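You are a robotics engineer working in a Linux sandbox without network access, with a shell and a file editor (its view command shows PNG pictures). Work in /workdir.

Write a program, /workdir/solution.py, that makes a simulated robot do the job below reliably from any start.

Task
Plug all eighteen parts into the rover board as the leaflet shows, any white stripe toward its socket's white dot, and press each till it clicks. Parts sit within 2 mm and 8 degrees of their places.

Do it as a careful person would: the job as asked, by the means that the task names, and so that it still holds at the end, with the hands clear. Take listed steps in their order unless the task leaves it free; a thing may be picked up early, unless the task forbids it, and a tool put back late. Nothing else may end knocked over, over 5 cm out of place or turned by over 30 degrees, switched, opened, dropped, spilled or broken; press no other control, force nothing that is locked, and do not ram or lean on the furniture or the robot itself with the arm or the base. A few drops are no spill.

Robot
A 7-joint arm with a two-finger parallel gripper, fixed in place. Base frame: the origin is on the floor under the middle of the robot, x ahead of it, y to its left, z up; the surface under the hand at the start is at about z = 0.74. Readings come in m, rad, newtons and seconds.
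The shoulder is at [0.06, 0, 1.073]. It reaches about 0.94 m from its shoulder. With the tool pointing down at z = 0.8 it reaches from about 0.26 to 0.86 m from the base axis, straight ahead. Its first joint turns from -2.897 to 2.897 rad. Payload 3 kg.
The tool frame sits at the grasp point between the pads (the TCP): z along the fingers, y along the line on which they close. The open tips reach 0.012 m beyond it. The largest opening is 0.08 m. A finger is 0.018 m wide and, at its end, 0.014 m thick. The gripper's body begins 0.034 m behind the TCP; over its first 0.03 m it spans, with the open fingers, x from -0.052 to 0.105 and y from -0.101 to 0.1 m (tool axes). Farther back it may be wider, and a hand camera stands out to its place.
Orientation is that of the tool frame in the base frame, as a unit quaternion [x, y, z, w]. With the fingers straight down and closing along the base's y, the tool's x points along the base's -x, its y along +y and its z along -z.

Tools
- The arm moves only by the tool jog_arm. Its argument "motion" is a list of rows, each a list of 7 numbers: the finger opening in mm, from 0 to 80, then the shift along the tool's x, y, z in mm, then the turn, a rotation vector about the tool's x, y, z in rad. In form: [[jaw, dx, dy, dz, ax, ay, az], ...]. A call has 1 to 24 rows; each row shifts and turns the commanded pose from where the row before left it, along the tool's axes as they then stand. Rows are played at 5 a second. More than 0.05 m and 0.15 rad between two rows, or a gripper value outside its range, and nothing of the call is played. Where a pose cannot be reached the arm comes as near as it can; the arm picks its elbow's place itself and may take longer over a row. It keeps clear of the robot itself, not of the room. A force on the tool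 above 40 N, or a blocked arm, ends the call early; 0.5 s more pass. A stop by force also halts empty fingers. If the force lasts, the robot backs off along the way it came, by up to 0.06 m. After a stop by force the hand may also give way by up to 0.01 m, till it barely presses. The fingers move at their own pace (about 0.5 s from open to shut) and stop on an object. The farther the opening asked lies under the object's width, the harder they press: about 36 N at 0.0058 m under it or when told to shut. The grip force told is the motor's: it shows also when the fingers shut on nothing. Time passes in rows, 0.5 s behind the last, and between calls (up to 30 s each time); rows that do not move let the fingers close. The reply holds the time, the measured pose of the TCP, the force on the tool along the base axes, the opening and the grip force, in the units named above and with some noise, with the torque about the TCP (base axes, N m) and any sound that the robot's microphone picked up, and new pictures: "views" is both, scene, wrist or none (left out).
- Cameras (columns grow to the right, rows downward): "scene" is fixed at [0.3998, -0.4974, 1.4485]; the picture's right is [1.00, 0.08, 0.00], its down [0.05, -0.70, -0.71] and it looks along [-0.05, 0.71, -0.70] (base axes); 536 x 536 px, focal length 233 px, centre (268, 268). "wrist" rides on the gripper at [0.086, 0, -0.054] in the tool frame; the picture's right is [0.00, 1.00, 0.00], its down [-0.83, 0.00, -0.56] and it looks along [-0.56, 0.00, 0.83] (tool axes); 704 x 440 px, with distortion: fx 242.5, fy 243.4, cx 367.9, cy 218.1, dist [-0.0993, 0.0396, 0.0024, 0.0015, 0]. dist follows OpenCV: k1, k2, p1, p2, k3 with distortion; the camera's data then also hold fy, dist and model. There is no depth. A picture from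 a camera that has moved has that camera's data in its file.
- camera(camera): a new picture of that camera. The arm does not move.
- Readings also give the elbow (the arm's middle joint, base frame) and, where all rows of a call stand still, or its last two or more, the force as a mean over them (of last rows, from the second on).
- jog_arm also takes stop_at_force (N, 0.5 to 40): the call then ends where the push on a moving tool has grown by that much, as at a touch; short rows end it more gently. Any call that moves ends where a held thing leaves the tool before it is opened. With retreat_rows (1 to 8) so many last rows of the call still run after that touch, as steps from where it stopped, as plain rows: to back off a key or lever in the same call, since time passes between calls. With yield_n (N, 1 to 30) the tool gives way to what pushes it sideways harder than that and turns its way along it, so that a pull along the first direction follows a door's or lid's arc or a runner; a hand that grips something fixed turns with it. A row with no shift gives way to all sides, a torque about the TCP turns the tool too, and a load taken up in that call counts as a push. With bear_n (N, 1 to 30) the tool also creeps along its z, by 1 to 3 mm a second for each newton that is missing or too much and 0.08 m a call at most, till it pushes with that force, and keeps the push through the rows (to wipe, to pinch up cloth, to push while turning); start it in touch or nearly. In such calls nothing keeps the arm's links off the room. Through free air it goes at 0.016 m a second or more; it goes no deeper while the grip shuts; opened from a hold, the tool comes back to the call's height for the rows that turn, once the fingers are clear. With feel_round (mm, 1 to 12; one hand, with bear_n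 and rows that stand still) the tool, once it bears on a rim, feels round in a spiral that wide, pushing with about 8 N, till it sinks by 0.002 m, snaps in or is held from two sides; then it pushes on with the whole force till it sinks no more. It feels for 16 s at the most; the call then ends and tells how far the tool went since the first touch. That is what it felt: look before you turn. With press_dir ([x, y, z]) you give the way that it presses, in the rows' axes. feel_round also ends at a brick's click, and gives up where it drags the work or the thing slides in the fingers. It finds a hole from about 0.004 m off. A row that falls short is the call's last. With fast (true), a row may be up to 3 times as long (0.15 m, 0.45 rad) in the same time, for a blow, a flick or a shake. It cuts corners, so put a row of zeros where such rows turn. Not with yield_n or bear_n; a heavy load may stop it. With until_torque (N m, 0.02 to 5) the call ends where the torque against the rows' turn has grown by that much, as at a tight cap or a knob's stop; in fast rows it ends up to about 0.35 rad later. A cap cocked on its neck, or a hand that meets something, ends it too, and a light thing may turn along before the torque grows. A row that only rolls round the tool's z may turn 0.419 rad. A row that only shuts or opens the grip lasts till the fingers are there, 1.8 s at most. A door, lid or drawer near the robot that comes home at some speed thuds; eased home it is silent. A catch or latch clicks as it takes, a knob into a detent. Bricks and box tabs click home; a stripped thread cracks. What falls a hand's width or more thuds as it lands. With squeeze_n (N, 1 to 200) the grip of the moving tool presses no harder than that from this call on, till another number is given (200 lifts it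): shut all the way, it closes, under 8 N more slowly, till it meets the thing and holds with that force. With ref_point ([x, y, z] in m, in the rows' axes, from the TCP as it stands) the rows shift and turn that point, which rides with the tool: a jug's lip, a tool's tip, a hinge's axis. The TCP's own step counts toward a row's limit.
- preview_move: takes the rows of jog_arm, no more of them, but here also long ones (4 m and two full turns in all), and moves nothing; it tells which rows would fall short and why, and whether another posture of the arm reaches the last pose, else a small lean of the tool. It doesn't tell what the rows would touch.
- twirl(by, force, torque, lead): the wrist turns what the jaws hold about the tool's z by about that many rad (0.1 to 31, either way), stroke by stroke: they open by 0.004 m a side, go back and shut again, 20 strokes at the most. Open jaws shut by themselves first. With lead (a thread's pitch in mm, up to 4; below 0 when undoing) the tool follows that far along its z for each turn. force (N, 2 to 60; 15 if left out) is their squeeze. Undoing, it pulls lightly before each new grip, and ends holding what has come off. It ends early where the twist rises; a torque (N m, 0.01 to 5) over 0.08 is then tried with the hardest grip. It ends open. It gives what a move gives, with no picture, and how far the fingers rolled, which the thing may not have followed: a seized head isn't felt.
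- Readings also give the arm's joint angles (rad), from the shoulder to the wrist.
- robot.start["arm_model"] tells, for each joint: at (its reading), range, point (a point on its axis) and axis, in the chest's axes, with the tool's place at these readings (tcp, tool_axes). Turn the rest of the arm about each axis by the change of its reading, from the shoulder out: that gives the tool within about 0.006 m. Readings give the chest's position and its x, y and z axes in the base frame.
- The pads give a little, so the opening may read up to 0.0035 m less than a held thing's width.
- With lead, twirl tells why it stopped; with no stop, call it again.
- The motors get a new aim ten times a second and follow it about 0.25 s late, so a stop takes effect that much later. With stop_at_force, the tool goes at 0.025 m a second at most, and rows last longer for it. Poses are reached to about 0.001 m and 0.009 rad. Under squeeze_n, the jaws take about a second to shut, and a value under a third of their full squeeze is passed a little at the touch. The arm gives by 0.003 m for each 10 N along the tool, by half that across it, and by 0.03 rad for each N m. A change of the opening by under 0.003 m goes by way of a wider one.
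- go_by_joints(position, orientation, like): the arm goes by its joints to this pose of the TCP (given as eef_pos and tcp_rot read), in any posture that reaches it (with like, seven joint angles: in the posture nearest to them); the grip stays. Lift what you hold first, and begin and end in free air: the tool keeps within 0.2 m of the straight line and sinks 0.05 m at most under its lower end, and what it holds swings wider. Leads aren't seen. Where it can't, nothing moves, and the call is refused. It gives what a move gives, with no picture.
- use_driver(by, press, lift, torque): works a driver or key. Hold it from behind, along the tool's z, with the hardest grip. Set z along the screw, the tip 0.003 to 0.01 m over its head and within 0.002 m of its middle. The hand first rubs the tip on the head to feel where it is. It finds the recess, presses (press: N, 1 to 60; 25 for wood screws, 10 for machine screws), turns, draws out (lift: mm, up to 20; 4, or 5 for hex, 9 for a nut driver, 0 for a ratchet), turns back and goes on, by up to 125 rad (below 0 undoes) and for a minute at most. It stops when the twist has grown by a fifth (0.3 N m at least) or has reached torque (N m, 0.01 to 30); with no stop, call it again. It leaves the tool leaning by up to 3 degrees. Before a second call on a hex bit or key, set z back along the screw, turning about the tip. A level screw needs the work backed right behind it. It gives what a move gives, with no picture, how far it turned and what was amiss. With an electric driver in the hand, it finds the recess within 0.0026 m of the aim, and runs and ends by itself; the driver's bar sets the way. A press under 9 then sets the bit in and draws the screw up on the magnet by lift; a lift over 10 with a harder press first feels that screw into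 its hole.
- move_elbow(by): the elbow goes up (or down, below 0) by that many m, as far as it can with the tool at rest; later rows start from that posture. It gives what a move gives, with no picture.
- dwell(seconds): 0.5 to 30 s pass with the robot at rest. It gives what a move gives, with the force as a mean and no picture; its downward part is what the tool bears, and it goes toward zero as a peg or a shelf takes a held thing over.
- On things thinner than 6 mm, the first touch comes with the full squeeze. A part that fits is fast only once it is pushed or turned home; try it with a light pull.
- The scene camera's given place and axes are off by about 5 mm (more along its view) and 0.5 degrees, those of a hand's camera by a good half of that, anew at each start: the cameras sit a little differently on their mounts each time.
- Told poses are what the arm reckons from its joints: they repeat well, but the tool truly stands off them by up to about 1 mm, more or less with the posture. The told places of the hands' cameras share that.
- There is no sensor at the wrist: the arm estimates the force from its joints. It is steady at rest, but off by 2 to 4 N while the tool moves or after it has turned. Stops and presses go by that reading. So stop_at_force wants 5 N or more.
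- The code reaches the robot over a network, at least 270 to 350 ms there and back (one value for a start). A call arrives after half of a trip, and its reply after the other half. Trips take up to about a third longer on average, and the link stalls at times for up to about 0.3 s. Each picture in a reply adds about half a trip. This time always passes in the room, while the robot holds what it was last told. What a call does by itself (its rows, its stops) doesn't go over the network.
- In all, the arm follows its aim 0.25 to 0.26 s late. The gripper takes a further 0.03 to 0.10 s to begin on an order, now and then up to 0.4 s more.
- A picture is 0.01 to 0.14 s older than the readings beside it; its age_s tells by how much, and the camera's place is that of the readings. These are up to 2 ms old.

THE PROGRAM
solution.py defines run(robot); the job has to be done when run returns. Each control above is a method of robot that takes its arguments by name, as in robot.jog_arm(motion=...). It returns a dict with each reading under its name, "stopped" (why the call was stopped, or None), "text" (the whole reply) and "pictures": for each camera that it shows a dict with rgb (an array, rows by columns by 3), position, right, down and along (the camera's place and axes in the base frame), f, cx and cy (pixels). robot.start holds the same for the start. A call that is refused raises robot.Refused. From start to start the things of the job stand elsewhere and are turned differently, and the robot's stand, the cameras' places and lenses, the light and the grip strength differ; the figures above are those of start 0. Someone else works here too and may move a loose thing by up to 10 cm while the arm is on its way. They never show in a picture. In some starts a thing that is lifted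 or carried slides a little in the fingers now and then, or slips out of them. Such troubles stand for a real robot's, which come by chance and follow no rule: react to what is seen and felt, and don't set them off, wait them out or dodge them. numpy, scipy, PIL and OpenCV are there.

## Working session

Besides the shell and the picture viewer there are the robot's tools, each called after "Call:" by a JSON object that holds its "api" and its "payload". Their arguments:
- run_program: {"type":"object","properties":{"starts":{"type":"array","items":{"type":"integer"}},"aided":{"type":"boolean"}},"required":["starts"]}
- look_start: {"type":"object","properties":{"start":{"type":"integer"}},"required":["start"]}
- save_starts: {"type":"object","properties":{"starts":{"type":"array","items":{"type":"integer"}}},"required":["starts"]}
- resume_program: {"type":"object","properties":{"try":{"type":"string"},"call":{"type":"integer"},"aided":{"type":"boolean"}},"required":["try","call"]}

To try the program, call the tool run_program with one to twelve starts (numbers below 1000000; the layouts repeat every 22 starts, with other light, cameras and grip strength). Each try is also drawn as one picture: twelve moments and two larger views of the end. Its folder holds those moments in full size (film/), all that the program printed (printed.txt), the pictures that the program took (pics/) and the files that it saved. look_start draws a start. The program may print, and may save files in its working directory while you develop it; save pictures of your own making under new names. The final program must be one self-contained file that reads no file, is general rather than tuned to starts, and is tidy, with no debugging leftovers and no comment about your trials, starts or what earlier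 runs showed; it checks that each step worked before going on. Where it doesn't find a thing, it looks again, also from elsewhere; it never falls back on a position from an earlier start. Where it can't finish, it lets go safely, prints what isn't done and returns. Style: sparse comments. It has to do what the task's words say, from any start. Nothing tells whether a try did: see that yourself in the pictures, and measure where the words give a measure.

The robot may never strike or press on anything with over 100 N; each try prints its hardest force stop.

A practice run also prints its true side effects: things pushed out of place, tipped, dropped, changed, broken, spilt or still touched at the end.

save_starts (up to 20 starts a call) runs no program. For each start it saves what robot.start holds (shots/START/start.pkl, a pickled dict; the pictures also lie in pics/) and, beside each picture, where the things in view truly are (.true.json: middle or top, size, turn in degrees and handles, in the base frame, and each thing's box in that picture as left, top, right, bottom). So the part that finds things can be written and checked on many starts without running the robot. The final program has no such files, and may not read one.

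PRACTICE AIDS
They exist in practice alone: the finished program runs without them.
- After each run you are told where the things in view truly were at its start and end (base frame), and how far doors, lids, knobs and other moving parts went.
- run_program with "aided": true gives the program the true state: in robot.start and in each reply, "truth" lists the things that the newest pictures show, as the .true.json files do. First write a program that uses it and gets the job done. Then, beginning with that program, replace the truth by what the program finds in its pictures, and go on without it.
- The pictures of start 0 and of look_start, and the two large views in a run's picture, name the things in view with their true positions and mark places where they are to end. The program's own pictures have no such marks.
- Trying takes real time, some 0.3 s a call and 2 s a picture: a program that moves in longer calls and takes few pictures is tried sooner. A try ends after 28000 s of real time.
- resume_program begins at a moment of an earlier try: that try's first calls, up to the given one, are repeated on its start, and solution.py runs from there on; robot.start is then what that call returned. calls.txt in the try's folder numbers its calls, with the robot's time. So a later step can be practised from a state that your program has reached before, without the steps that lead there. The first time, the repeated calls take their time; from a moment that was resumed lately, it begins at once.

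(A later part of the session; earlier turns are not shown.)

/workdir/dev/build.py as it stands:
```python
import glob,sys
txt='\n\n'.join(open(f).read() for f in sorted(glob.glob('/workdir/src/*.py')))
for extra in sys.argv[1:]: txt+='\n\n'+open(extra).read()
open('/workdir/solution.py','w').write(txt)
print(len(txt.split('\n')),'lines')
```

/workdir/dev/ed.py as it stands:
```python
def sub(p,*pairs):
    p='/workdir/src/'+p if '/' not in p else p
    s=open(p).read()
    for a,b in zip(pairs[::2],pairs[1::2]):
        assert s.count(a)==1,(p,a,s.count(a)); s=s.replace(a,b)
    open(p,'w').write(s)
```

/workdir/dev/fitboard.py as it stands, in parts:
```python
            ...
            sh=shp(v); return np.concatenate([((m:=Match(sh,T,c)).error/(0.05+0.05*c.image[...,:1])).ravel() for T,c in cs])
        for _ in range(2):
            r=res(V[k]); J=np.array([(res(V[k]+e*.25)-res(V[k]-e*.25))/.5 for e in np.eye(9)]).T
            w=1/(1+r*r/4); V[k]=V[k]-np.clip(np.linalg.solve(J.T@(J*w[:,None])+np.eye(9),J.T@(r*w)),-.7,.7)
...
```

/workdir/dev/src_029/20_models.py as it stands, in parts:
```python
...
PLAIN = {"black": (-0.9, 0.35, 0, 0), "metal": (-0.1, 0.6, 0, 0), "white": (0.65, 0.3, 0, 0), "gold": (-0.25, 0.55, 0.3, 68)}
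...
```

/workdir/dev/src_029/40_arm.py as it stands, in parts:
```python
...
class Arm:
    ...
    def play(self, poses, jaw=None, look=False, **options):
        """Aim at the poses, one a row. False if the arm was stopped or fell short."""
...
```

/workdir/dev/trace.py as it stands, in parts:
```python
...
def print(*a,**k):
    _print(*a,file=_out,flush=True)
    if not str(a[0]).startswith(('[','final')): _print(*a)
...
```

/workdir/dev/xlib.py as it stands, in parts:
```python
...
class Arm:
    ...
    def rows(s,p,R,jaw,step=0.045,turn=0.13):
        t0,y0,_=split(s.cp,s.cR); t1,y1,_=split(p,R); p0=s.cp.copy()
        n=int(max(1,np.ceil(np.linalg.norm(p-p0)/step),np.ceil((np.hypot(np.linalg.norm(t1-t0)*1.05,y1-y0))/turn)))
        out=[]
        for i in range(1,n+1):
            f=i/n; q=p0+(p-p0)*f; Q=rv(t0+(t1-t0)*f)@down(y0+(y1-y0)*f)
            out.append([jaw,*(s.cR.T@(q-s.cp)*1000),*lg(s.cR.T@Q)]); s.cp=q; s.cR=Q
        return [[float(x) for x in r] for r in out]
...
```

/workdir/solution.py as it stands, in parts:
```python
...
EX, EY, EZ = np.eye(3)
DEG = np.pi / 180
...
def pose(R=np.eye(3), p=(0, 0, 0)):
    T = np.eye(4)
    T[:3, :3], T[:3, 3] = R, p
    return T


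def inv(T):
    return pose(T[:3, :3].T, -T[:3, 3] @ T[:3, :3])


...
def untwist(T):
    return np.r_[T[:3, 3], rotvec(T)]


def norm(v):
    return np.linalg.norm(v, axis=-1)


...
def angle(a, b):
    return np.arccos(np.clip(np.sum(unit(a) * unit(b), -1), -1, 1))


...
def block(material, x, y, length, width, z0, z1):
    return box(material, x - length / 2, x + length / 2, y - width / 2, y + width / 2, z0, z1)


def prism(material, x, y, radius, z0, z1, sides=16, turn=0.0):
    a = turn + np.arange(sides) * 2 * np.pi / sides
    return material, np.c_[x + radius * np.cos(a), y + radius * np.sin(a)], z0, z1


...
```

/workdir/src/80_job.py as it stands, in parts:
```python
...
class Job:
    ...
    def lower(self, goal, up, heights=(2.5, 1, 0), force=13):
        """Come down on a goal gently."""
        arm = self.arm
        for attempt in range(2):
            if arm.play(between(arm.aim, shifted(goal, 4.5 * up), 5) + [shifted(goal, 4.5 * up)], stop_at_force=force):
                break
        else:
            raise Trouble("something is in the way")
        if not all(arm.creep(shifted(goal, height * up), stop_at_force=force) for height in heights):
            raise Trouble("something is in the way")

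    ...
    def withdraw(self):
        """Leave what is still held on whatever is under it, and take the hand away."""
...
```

```bash
cd /workdir && cat src/35_recognise.py; python3 -m pyflakes solution.py 2>&1 | head; grep -n "open(\|pickle\|print(\|truth\|import" solution.py; awk '{ if (length($0)>160) c++ } END {print c+0, "long lines"}' solution.py
```

```text
# ---------------------------------------------------------------- telling what lies where

MATERIALS = ["none", "key", *PLAIN]
HALF_TURN, QUARTER_TURN = pose(rot(np.pi * EZ)), pose(rot(np.pi / 2 * EZ))


def sphere(count):
    z = (2 * np.arange(count) + 1) / count - 1
    a = np.arange(count) * np.pi * (3 - np.sqrt(5))
    return np.c_[np.sqrt(1 - z * z) * np.cos(a), np.sqrt(1 - z * z) * np.sin(a), z]


DIRECTIONS = sphere(400).astype(np.float32)


def tones(image):
    return np.concatenate([np.log(image[..., :1] + 0.05), image[..., 1:] / (image[..., :1] + 0.1)], -1)


def likeness(tone, colour, purity=1.0):
    light, spread, saturation, hue = colour
    c, s = np.cos(hue * DEG), np.sin(hue * DEG)
    along, across = c * tone[..., 1] + s * tone[..., 2] - purity * saturation, c * tone[..., 2] - s * tone[..., 1]
    d = ((tone[..., 0] - light) / spread) ** 2 + (along / (0.06 + 0.22 * saturation)) ** 2 + (across / (0.05 + 0.05 * saturation)) ** 2
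    return np.exp(-d / 2).astype(np.float32)


@functools.cache
def face_materials(shape):
    return np.array([MATERIALS.index(m) for m in shape.material])[shape.shade]


def edges(image, step, faint):
    """Edge strength, up to 1, and twice the edge's direction, as complex numbers."""
    image = blur(image.astype(np.float32), 0.45 / step)
    gradient = (cv2.Sobel(image, -1, 1, 0) + 1j * cv2.Sobel(image, -1, 0, 1)) / (8 * step)
    return (np.sum(gradient ** 2, 2) / (np.sum(abs(gradient) ** 2, 2) + faint ** 2)).astype(np.complex64)


@functools.cache
def aspects(shape, count=72, distance=130.0, step=0.6):
    """Seen from each direction: sample points of the faces and of the edges, with what each stands for."""
    size = int(2.3 * shape.radius / step)
    v, u = np.mgrid[:size, :size]
    rays = np.dstack([u - (size - 1) / 2, v - (size - 1) / 2, np.full(u.shape, distance / step)]) * step / distance
    dither, table = (0.7548777 * u + 0.5698403 * v) % 1, []
    looks = np.c_[np.r_[[np.zeros(3)], 0.4 * shape.normals], np.eye(len(MATERIALS))[face_materials(shape)] * 0.7]
    for direction in DIRECTIONS:
        T = inv(pose(facing(-direction), distance * direction))
        faces = shape.render(T, distance / step, size)
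        depth, lines = shape.depth(T, faces, rays), edges(looks[faces], step, 0.3)
        at = tuple(np.argwhere(faces)[np.resize(np.argsort(dither[faces > 0]), count)].T)
        on = np.unravel_index(np.argsort((dither + 0.01) / (abs(lines) ** 3 + 1e-9), None)[:count], u.shape)
        depths = np.r_[depth[at], np.minimum(ndimage.minimum_filter(depth, 3)[on], distance + shape.radius)]
        points = apply(inv(T), np.r_[rays[at], rays[on]] * depths[:, None])
        table.append((points.T.astype(np.float32), face_materials(shape)[faces[at]], np.count_nonzero(faces) * step ** 2 / count,
                      lines[on].conj() * np.float32(np.sum(abs(lines) ** 3) * step ** 2 / count), T[0, :3]))
    return [np.array(column) for column in zip(*table)]


class Evidence:
    """For each pixel round a spot: how much better each material explains it than the surroundings do."""

    def __init__(self, picture, spot):
        self.crop = crop = Crop(picture, spot, 42, 0.7)
        self.tone = tones(crop.image)
        self.off = norm(crop.rays[..., :2]) * crop.focal * crop.step
        ring = ramp(self.off, 20, 32) * crop.valid
        cells = np.clip((self.tone - (-2.5, -0.9, -0.9)) / (0.1, 0.03, 0.03), 0, 59)
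        counts = np.bincount(np.round(cells).astype(int).reshape(-1, 3) @ (3600, 60, 1), ring.ravel(), 60 ** 3).reshape(60, 60, 60)
        near = ndimage.gaussian_filter(counts / (ring.sum() + 1), (1.6, 1.1, 1.1)) * 30
        self.ground = np.minimum(ndimage.map_coordinates(near, cells.transpose(2, 0, 1), order=1) / 0.15, 1).astype(np.float32)
        self.lines = edges(self.tone * (1, 2.5, 2.5), crop.step, 0.15) * cv2.erode(crop.valid.astype(np.uint8), np.ones((3, 3)))
        self.cache = {}

    def maps(self, kind, smooth):
        if (kind, smooth) not in self.cache:
            # small details take on some of the body's colour
            like = [likeness(self.tone, kind.colour)] + [np.maximum(likeness(self.tone, c), likeness(self.tone, c[:2] + kind.colour[2:], 0.4))
                                                         for c in PLAIN.values()]
            odds = np.log((np.dstack([self.ground, *like]) + 0.06) / (self.ground[..., None] + 0.06)) * self.crop.valid[..., None]
            self.cache[kind, smooth] = blur(odds, smooth / self.crop.step)
            self.cache[smooth] = ndimage.gaussian_filter(self.lines, 0.8 * smooth / self.crop.step)
        return self.cache[kind, smooth]

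    def amount(self, kind):
        """The area near the spot that has the kind's colour."""
        return np.sum((self.maps(kind, 0.5)[..., 1] > 1) & (self.off < 24)) * self.crop.step ** 2

    def pixels(self, P):
        size = self.crop.size
        return [np.clip(P[:, k] / P[:, 2] * np.float32(self.crop.focal) + np.float32(size / 2), 0, size - 1).astype(np.int32) for k in (1, 0)]

    def rough_scores(self, kind, R, p, smooth):
        """For many poses: how well the colours agree, and the edges, and the most that the edges could."""
        points, materials, area, lines, right = aspects(kind.shape)
        R, p = (self.crop.inverse[:3, :3] @ R).astype(np.float32), apply(self.crop.inverse, p).astype(np.float32)
        k = np.argmin((p[:, None] @ R)[:, 0] @ DIRECTIONS.T, 1)
        v, u = self.pixels(R @ points[k] + p[..., None])
        on_faces, on_edges = np.split(v * self.crop.size + u, 2, 1)
        colours = self.maps(kind, smooth).take(on_faces * len(MATERIALS) + materials[k]).sum(1) * area[k]
        roll = (R[:, 0] - 1j * R[:, 1])[:, None] @ right[k][..., None]
        return np.array([colours, np.real(np.sum(self.cache[smooth].take(on_edges) * lines[k], 1) * roll.ravel() ** 2), abs(lines[k]).sum(1)])

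    def score(self, kind, T):
        crop = self.crop
        materials = face_materials(kind.shape)[kind.shape.render(crop.inverse @ T, crop.focal * FINE, crop.size * FINE)]
        at = materials > 0
        return self.maps(kind, 0.1).take(crop.cell[at] * len(MATERIALS) + materials[at]).sum() * (crop.step / FINE) ** 2


def search_poses(kind, views, spot, reach, keep=5):
    """The best distinct poses of a kind near a spot, by a random search that narrows."""
    rng = np.random.default_rng(0)
    places = spot + rng.uniform(-1, 1, (1500, 3)) * (reach, reach, min(reach, 12))
    mass = sum(blur(np.maximum(v.maps(kind, 0.5)[..., 1], 0), 5 / v.crop.step)[tuple(v.pixels(apply(v.crop.inverse, places)))] ** 0.5 for v in views)
    centre = places[np.argsort(-mass)[:15]].mean(0)
    R = np.concatenate([Rotation.from_quat(rng.normal(size=(1600, 4))).as_matrix(),
                        Rotation.from_rotvec(np.outer(np.arange(400) * 0.9 * DEG, EZ)).as_matrix()])
    p = centre + (spot - centre) * rng.random((len(R), 1)) ** 3 + rng.normal(size=(len(R), 3)) * 2

    def scores(R, p, smooth):
        sunk = TABLE + np.abs(R[:, 2]) @ kind.size * 0.3 - p[:, 2]
        astray = np.maximum(sunk, 0) + np.maximum(norm(p - spot) - reach - 5, 0)
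        return (1, 12, 0) @ sum(v.rough_scores(kind, R, p, smooth) for v in views) / len(views) - 100 * astray

    for rounds, smooth, shift, turn, survivors in ((8, 1.7, 2.2, 0.1, 400), (18, 1.2, 1.4, 0.1, 100), (30, 0.8, 0.8, 0.07, 25), (40, 0.5, 0.4, 0.04, keep)):
        best = scores(R, p, smooth)
        for _ in range(rounds):
            size = rng.uniform(0.2, 1.5, (2, len(R), 1)) * rng.normal(size=(2, len(R), 3))
            R2, p2 = Rotation.from_rotvec(size[0] * turn).as_matrix() @ R, p + size[1] * shift
            new = scores(R2, p2, smooth)
            better = new > best
            R[better], p[better], best[better] = R2[better], p2[better], new[better]
        chosen, left = [], np.argsort(-best)
        while len(left) and len(chosen) < survivors:
            chosen.append(left[0])
            left = left[np.sum(R[left] * R[left[0]], (1, 2)) < 1 + 2 * np.cos(0.45 if survivors == keep else 0.2)]
        R, p, best = R[chosen], p[chosen], best[chosen]
    return [(score, pose(*Rp)) for score, *Rp in zip(best, R, p)]


def misfit(shape, T, crops):
    return np.mean([np.log1p(Match(shape, T, c).misfit)[c.valid].sum() * c.step ** 2 for c in crops])


def polish(kind, pictures, T, steps=(0.7, 0.4), spread=(3, 3, 3, 0.3, 0.3, 0.3)):
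    prior = T
    for step in steps:
        T, _ = refine([(kind.shape, Crop(q, T[:3, 3], kind.shape.radius + 5, step)) for q in pictures], T, prior, spread, 8, step / 8)
    return T


def settled(T):
    """A part that seems to stand nearly upright stands upright."""
    return pose(rot(np.cross(T[:3, 2], EZ)) @ T[:3, :3], T[:3, 3]) if angle(T[:3, 2], EZ) < 7 * DEG else T


class Part:
    """A part as last seen; `fit` tells how well its edges and colours agreed with the pictures."""

    def __init__(self, kind, T, views=()):
        self.kind, self.T, self.fit, self.failed_grips, self.pictures = kind, T, 1.0, [], []
        if views:
            colours, lines, most = sum(v.rough_scores(kind, T[None, :3, :3], T[None, :3, 3], 0.3) for v in views)[:, 0]
            self.fit = lines / most + 0.1 * colours / len(views) / np.prod(kind.size) ** (2 / 3)

    @property
    def at(self):
        return self.T[:3, 3]

    @property
    def tilt(self):
        return angle(self.T[:3, 2], EZ)

    def covers(self, spot, margin):
        return (abs(apply(inv(self.T), np.r_[spot[:2], self.at[2]])) < self.kind.size / 2 + margin).all()


def recognise(pictures, spot, kinds, reach=12.0):
    """The part that explains the pictures round a spot best, or None."""
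    views = [Evidence(q, spot) for q in pictures]
    amounts = [np.mean([v.amount(kind) for v in views]) for kind in kinds]
    found = [(score, kind, T) for kind, amount in zip(kinds, amounts) if amount > max(8, 0.12 * max(amounts))
             for score, T in search_poses(kind, views, spot, reach)]
    found.sort(key=lambda f: -f[0])
    if not found or found[0][0] <= 0:
        return None
    found = [f for f in found if f[0] > 0.8 * found[0][0]][:6]
    crops = [Crop(q, found[0][2][:3, 3], max(f[1].shape.radius for f in found) + 7, 0.6) for q in pictures]

    def judged(kind, T):
        T, _ = refine([(kind.shape, c) for c in crops], T, T, (3, 3, 3, 0.3, 0.3, 0.3), 7, 0.1)
        return np.mean([v.score(kind, T) for v in views]) - 4 * misfit(kind.shape, T, crops), kind, T

    best = max((judged(kind, T) for _, kind, T in found), key=lambda f: f[0])
    _, kind, T = max(best, judged(best[1], best[2] @ (HALF_TURN if best[1].striped else QUARTER_TURN)), key=lambda f: f[0])
    return Part(kind, polish(kind, pictures, T, (0.38,)), views)
python3.13: No module named pyflakes
2:import collections
3:import contextlib
4:import functools
5:import itertools
7:import cv2
8:import numpy as np
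9:from scipy import ndimage
10:from scipy.optimize import least_squares
11:from scipy.spatial import ConvexHull
12:from scipy.spatial.transform import Rotation
1810:                print(f"{socket.label}: {trouble}")
1820:                print(f"{socket.label}: not seated after all")
1853:        print("stopped:", error)
1856:    print("not done: " + ", ".join(missing) if missing else "all eighteen parts are plugged in")
2 long lines
```

```bash
cd /workdir && python3 - <<'E'
import ast,collections
src=open('solution.py').read(); t=ast.parse(src)
loads=collections.Counter(); defs=set()
for n in ast.walk(t):
    if isinstance(n,ast.Name):
        if isinstance(n.ctx,ast.Load): loads[n.id]+=1
        else: defs.add(n.id)
    elif isinstance(n,ast.Attribute):
        if isinstance(n.ctx,ast.Load): loads[n.attr]+=1
        else: defs.add(n.attr)
    elif isinstance(n,(ast.FunctionDef,ast.ClassDef)): defs.add(n.name)
print(sorted(d for d in defs if not loads[d]))
for f in ast.walk(t):
    if isinstance(f,ast.FunctionDef):
        l={n.id for n in ast.walk(f) if isinstance(n,ast.Name) and isinstance(n.ctx,ast.Load)}
        s={n.id for n in ast.walk(f) if isinstance(n,ast.Name) and isinstance(n.ctx,ast.Store)}|{a.arg for a in f.args.args}
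        u=s-l-{'_','self'}
        if u: print(f.name,u)
E
grep -n "bear_n\|yield_n\|\.backdrop\|\.wide\|turn=0.0):\|\.half\b" solution.py; awk 'length($0)>150 {print FILENAME":"NR": "length($0)}' src/*.py | wc -l; grep -n "#" solution.py | grep -v -- "-----" | cut -c1-150
```

```text
['_', '__getitem__', '__init__', 'run']
lower {'attempt'}
92:def prism(material, x, y, radius, z0, z1, sides=16, turn=0.0):
183:        self.half = length / 2 + 12
374:        self.backdrop, self.wide = backdrop, wide
698:            self.aim = self.T if failed or "bear_n" in options or "yield_n" in options else now[-1]
805:            pairs.append((socket.shape, Crop(picture, spot, socket.half, coarse * max(0.45, norm(ray) / 280))))
1445:    def survey(self, pictures=(), height=190.0, turn=0.0):
9
222:# colours: lightness against the surroundings, its spread, saturation, hue in degrees
393:        # an edge's weight must not grow with its contrast, nor with glare
495:            # small details take on some of the body's colour
1104:# a finger: x, z, the share of its thickness, and that thickness
1212:        # at full stretch the hand reaches farthest pointing outward
1303:        # a thin part held by its flat sides gives way under the push
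1498:            # its row of pins shows only from low down
1572:        # pinched by its edges, a part may still turn its narrow side to the jaws
1617:        # small errors lie mostly across the fingers, slides along them
1682:                # the click comes a little short of home
1729:        # a thin part shows little of a roll about its length
```

```bash
cd /workdir/dev && python3 - <<'E'
from ed import sub
sub('30_fit.py', "        self.backdrop, self.wide = backdrop, wide\n", "")
sub('40_arm.py', 'self.T if failed or "bear_n" in options or "yield_n" in options else now[-1]', 'self.T if failed else now[-1]')
sub('80_job.py', "        for attempt in range(2):\n            if arm.play(between", "        for _ in range(2):\n            if arm.play(between")
sub('10_shape.py', "sides=16, turn=0.0):\n    a = turn + np.arange", "sides=16):\n    a = np.arange")
E
awk 'length($0)>148 {print FILENAME":"FNR": "$0}' ../src/*.py; grep -n "prism(" ../src/*.py | cut -c1-60 | wc -l
```

```text
../src/20_models.py:78:     "gyro": Kind(module(20.5, 16.6, -8.5, block("black1", -1, 0, 4.8, 4.8, 14.2, 15.2), block("gold1", 6.85, 0, 3.9, 6.7, 14.2, 16.6)), (-0.25, 0.45, 0.42, 34)),
../src/20_models.py:79:     "radio": Kind(module(29, 16.3, -13, block("metal1", -2.04, 0, 11.9, 8.9, 14.2, 16.2), prism("gold1", 10.8, 0, 3.05, 14.2, 23.9, 6)), PLAIN["black"]),
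../src/20_models.py:80:     "regulator": Kind(module(22.5, 17.2, -9.6, block("metal1", -2.06, 0, 7.7, 7.7, 14.2, 18.6), prism("metal2", 7, 0, 3.1, 14.2, 21.2, 12)), (-0.3, 0.45, 0.22, -153)),
../src/20_models.py:83:     "relay": Kind(pins(5, 5.5, 6.3) + [block("key", 0, 0, 19.4, 15.5, 6.3, 22), block("white", -7.45, 0, 3.1, 13.3, 22, 22.1)], (-0.05, 0.45, 0.48, 53)),
../src/20_models.py:84:     "terminal plug": Kind([block("key1", 0, 0, 18.8, 5.7, 0, 6.4), block("key", 0, 0, 22.5, 12.5, 6.4, 20.1), block("white", -9.1, 0, 3.1, 11.1, 20.1, 20.2)]
../src/20_models.py:88:     "buzzer": Kind(pins(3, 0, 6.4) + [block("key", 0, 0, 15.5, 15.5, 6.4, 9.2), prism("key1", 0, 0, 7.3, 9.2, 18), prism("black", 0, 0, 1.6, 18, 18.1, 10)],
../src/35_recognise.py:116:     mass = sum(blur(np.maximum(v.maps(kind, 0.5)[..., 1], 0), 5 / v.crop.step)[tuple(v.pixels(apply(v.crop.inverse, places)))] ** 0.5 for v in views)
../src/35_recognise.py:127:     for rounds, smooth, shift, turn, survivors in ((8, 1.7, 2.2, 0.1, 400), (18, 1.2, 1.4, 0.1, 100), (30, 0.8, 0.8, 0.07, 25), (40, 0.5, 0.4, 0.04, keep)):
../src/60_bench.py:184:             unlike = np.maximum((1 - green) * np.maximum(vivid, ramp(bright, 0.2, 0) * open_ground), green * vivid * ramp(bright, 0.35, 0.6) * open_ground)
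../src/70_plan.py:138:             rows.append((inv(part.T) @ pose(R, at), (hi - lo)[1], 2 + 1.6 * level, level, 5.7 + 0.25 * (hi - lo)[1] + 0.4 * abs(side) - 0.7 * level))
../src/80_job.py:34:         leans = angle(np.array([start[:3, 2], goal[:3, 2]]), -EZ).max() > 22 * DEG and norm(untwist(inv(start) @ goal) / (60, 60, 60, 0.4, 0.4, 0.4)) > 1
7
```

```bash
cd /workdir/dev && cp ../solution.py /tmp/before.py && python3 - <<'E'
from ed import sub
sub('20_models.py', """block("gold1", 6.85, 0, 3.9, 6.7, 14.2, 16.6)), (-0.25""", """block("gold1", 6.85, 0, 3.9, 6.7, 14.2, 16.6)),
                 (-0.25""")
sub('20_models.py', """14.2, 23.9, 6)), PLAIN""", """14.2, 23.9, 6)),
                  PLAIN""")
sub('20_models.py', """14.2, 21.2, 12)), (-0.3""", """14.2, 21.2, 12)),
                      (-0.3""")
sub('20_models.py', """22, 22.1)], (-0.05""", """22, 22.1)],
                  (-0.05""")
sub('20_models.py', """6.4, 20.1), block("white", -9.1""", """6.4, 20.1),
                           block("white", -9.1""")
sub('20_models.py', """9.2, 18), prism("black", 0, 0, 1.6, 18, 18.1, 10)],
                   (0.1""", """9.2, 18),
                                      prism("black", 0, 0, 1.6, 18, 18.1, 10)], (0.1""")
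sub('35_recognise.py', """** 0.5 for v in views)""", """** 0.5
               for v in views)""")
sub('35_recognise.py', """    for rounds, smooth, shift, turn, survivors in ((8, 1.7, 2.2, 0.1, 400), (18, 1.2, 1.4, 0.1, 100), (30, 0.8, 0.8, 0.07, 25), (40, 0.5, 0.4, 0.04, keep)):
""", """    stages = (8, 1.7, 2.2, 0.1, 400), (18, 1.2, 1.4, 0.1, 100), (30, 0.8, 0.8, 0.07, 25), (40, 0.5, 0.4, 0.04, keep)
    for rounds, smooth, shift, turn, survivors in stages:
""")
sub('60_bench.py', """* open_ground), green * vivid""", """* open_ground),
                                green * vivid""")
sub('70_plan.py', """            rows.append((inv(part.T) @ pose(R, at), (hi - lo)[1], 2 + 1.6 * level, level, 5.7 + 0.25 * (hi - lo)[1] + 0.4 * abs(side) - 0.7 * level))
""", """            cost = 5.7 + 0.25 * (hi - lo)[1] + 0.4 * abs(side) - 0.7 * level
            rows.append((inv(part.T) @ pose(R, at), (hi - lo)[1], 2 + 1.6 * level, level, cost))
""")
sub('80_job.py', """        leans = angle(np.array([start[:3, 2], goal[:3, 2]]), -EZ).max() > 22 * DEG and norm(untwist(inv(start) @ goal) / (60, 60, 60, 0.4, 0.4, 0.4)) > 1
""", """        far = norm(untwist(inv(start) @ goal) / (60, 60, 60, 0.4, 0.4, 0.4)) > 1
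        leans = far and angle(np.array([start[:3, 2], goal[:3, 2]]), -EZ).max() > 22 * DEG
""")
E
python3 build.py && cd .. && python3 -c "
import solution as s; print(len(s.KINDS), len(s.SOCKETS))" && diff <(python3 -c "import ast;print(ast.unparse(ast.parse(open('/tmp/before.py').read())))") <(python3 -c "import ast;print(ast.unparse(ast.parse(open('solution.py').read())))") | cut -c1-170; rm -rf __pycache__; tail -14 solution.py
```

```text
1866 lines
11 18
69,70c69,70
< def prism(material, x, y, radius, z0, z1, sides=16, turn=0.0):
<     a = turn + np.arange(sides) * 2 * np.pi / sides
---
> def prism(material, x, y, radius, z0, z1, sides=16):
>     a = np.arange(sides) * 2 * np.pi / sides
299d298
<         self.backdrop, self.wide = (backdrop, wide)
448c447,448
<     for rounds, smooth, shift, turn, survivors in ((8, 1.7, 2.2, 0.1, 400), (18, 1.2, 1.4, 0.1, 100), (30, 0.8, 0.8, 0.07, 25), (40, 0.5, 0.4, 0.04, keep)):
---
>     stages = ((8, 1.7, 2.2, 0.1, 400), (18, 1.2, 1.4, 0.1, 100), (30, 0.8, 0.8, 0.07, 25), (40, 0.5, 0.4, 0.04, keep))
>     for rounds, smooth, shift, turn, survivors in stages:
583c583
<             self.aim = self.T if failed or 'bear_n' in options or 'yield_n' in options else now[-1]
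---
>             self.aim = self.T if failed else now[-1]
1057c1057,1058
<             rows.append((inv(part.T) @ pose(R, at), (hi - lo)[1], 2 + 1.6 * level, level, 5.7 + 0.25 * (hi - lo)[1] + 0.4 * abs(side) - 0.7 * level))
---
>             cost = 5.7 + 0.25 * (hi - lo)[1] + 0.4 * abs(side) - 0.7 * level
>             rows.append((inv(part.T) @ pose(R, at), (hi - lo)[1], 2 + 1.6 * level, level, cost))
1183c1184,1185
<         leans = angle(np.array([start[:3, 2], goal[:3, 2]]), -EZ).max() > 22 * DEG and norm(untwist(inv(start) @ goal) / (60, 60, 60, 0.4, 0.4, 0.4)) > 1
---
>         far = norm(untwist(inv(start) @ goal) / (60, 60, 60, 0.4, 0.4, 0.4)) > 1
>         leans = far and angle(np.array([start[:3, 2], goal[:3, 2]]), -EZ).max() > 22 * DEG
1211c1213
<         for attempt in range(2):
---
>         for _ in range(2):
            arm.play(between(arm.aim, at_height(arm.aim, TABLE + TIP), 4), stop_at_force=10)
            self.let_go()
        arm.move(at_height(arm.aim, max(arm.T[2, 3], TABLE + 170)), jaw=80)


def run(robot):
    job = Job(robot)
    try:
        job.work()
    except Exception as error:
        print("stopped:", error)
    job.withdraw()
    missing = [s.label for s in SOCKETS if not job.bench or s not in job.bench.seated]
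    print("not done: " + ", ".join(missing) if missing else "all eighteen parts are plugged in")
```

```bash
cd /workdir/dev && python3 - <<'E'
from ed import sub
sub('80_job.py', "    job.withdraw()\n", "    with contextlib.suppress(robot.Refused):\n        job.withdraw()\n")
E
python3 build.py && tail -11 ../solution.py && md5sum ../solution.py
```

```text
1867 lines

def run(robot):
    job = Job(robot)
    try:
        job.work()
    except Exception as error:
        print("stopped:", error)
    with contextlib.suppress(robot.Refused):
        job.withdraw()
    missing = [s.label for s in SOCKETS if not job.bench or s not in job.bench.seated]
    print("not done: " + ", ".join(missing) if missing else "all eighteen parts are plugged in")
5fc95fa4543baa302a06de55b669c801  ../solution.py
```

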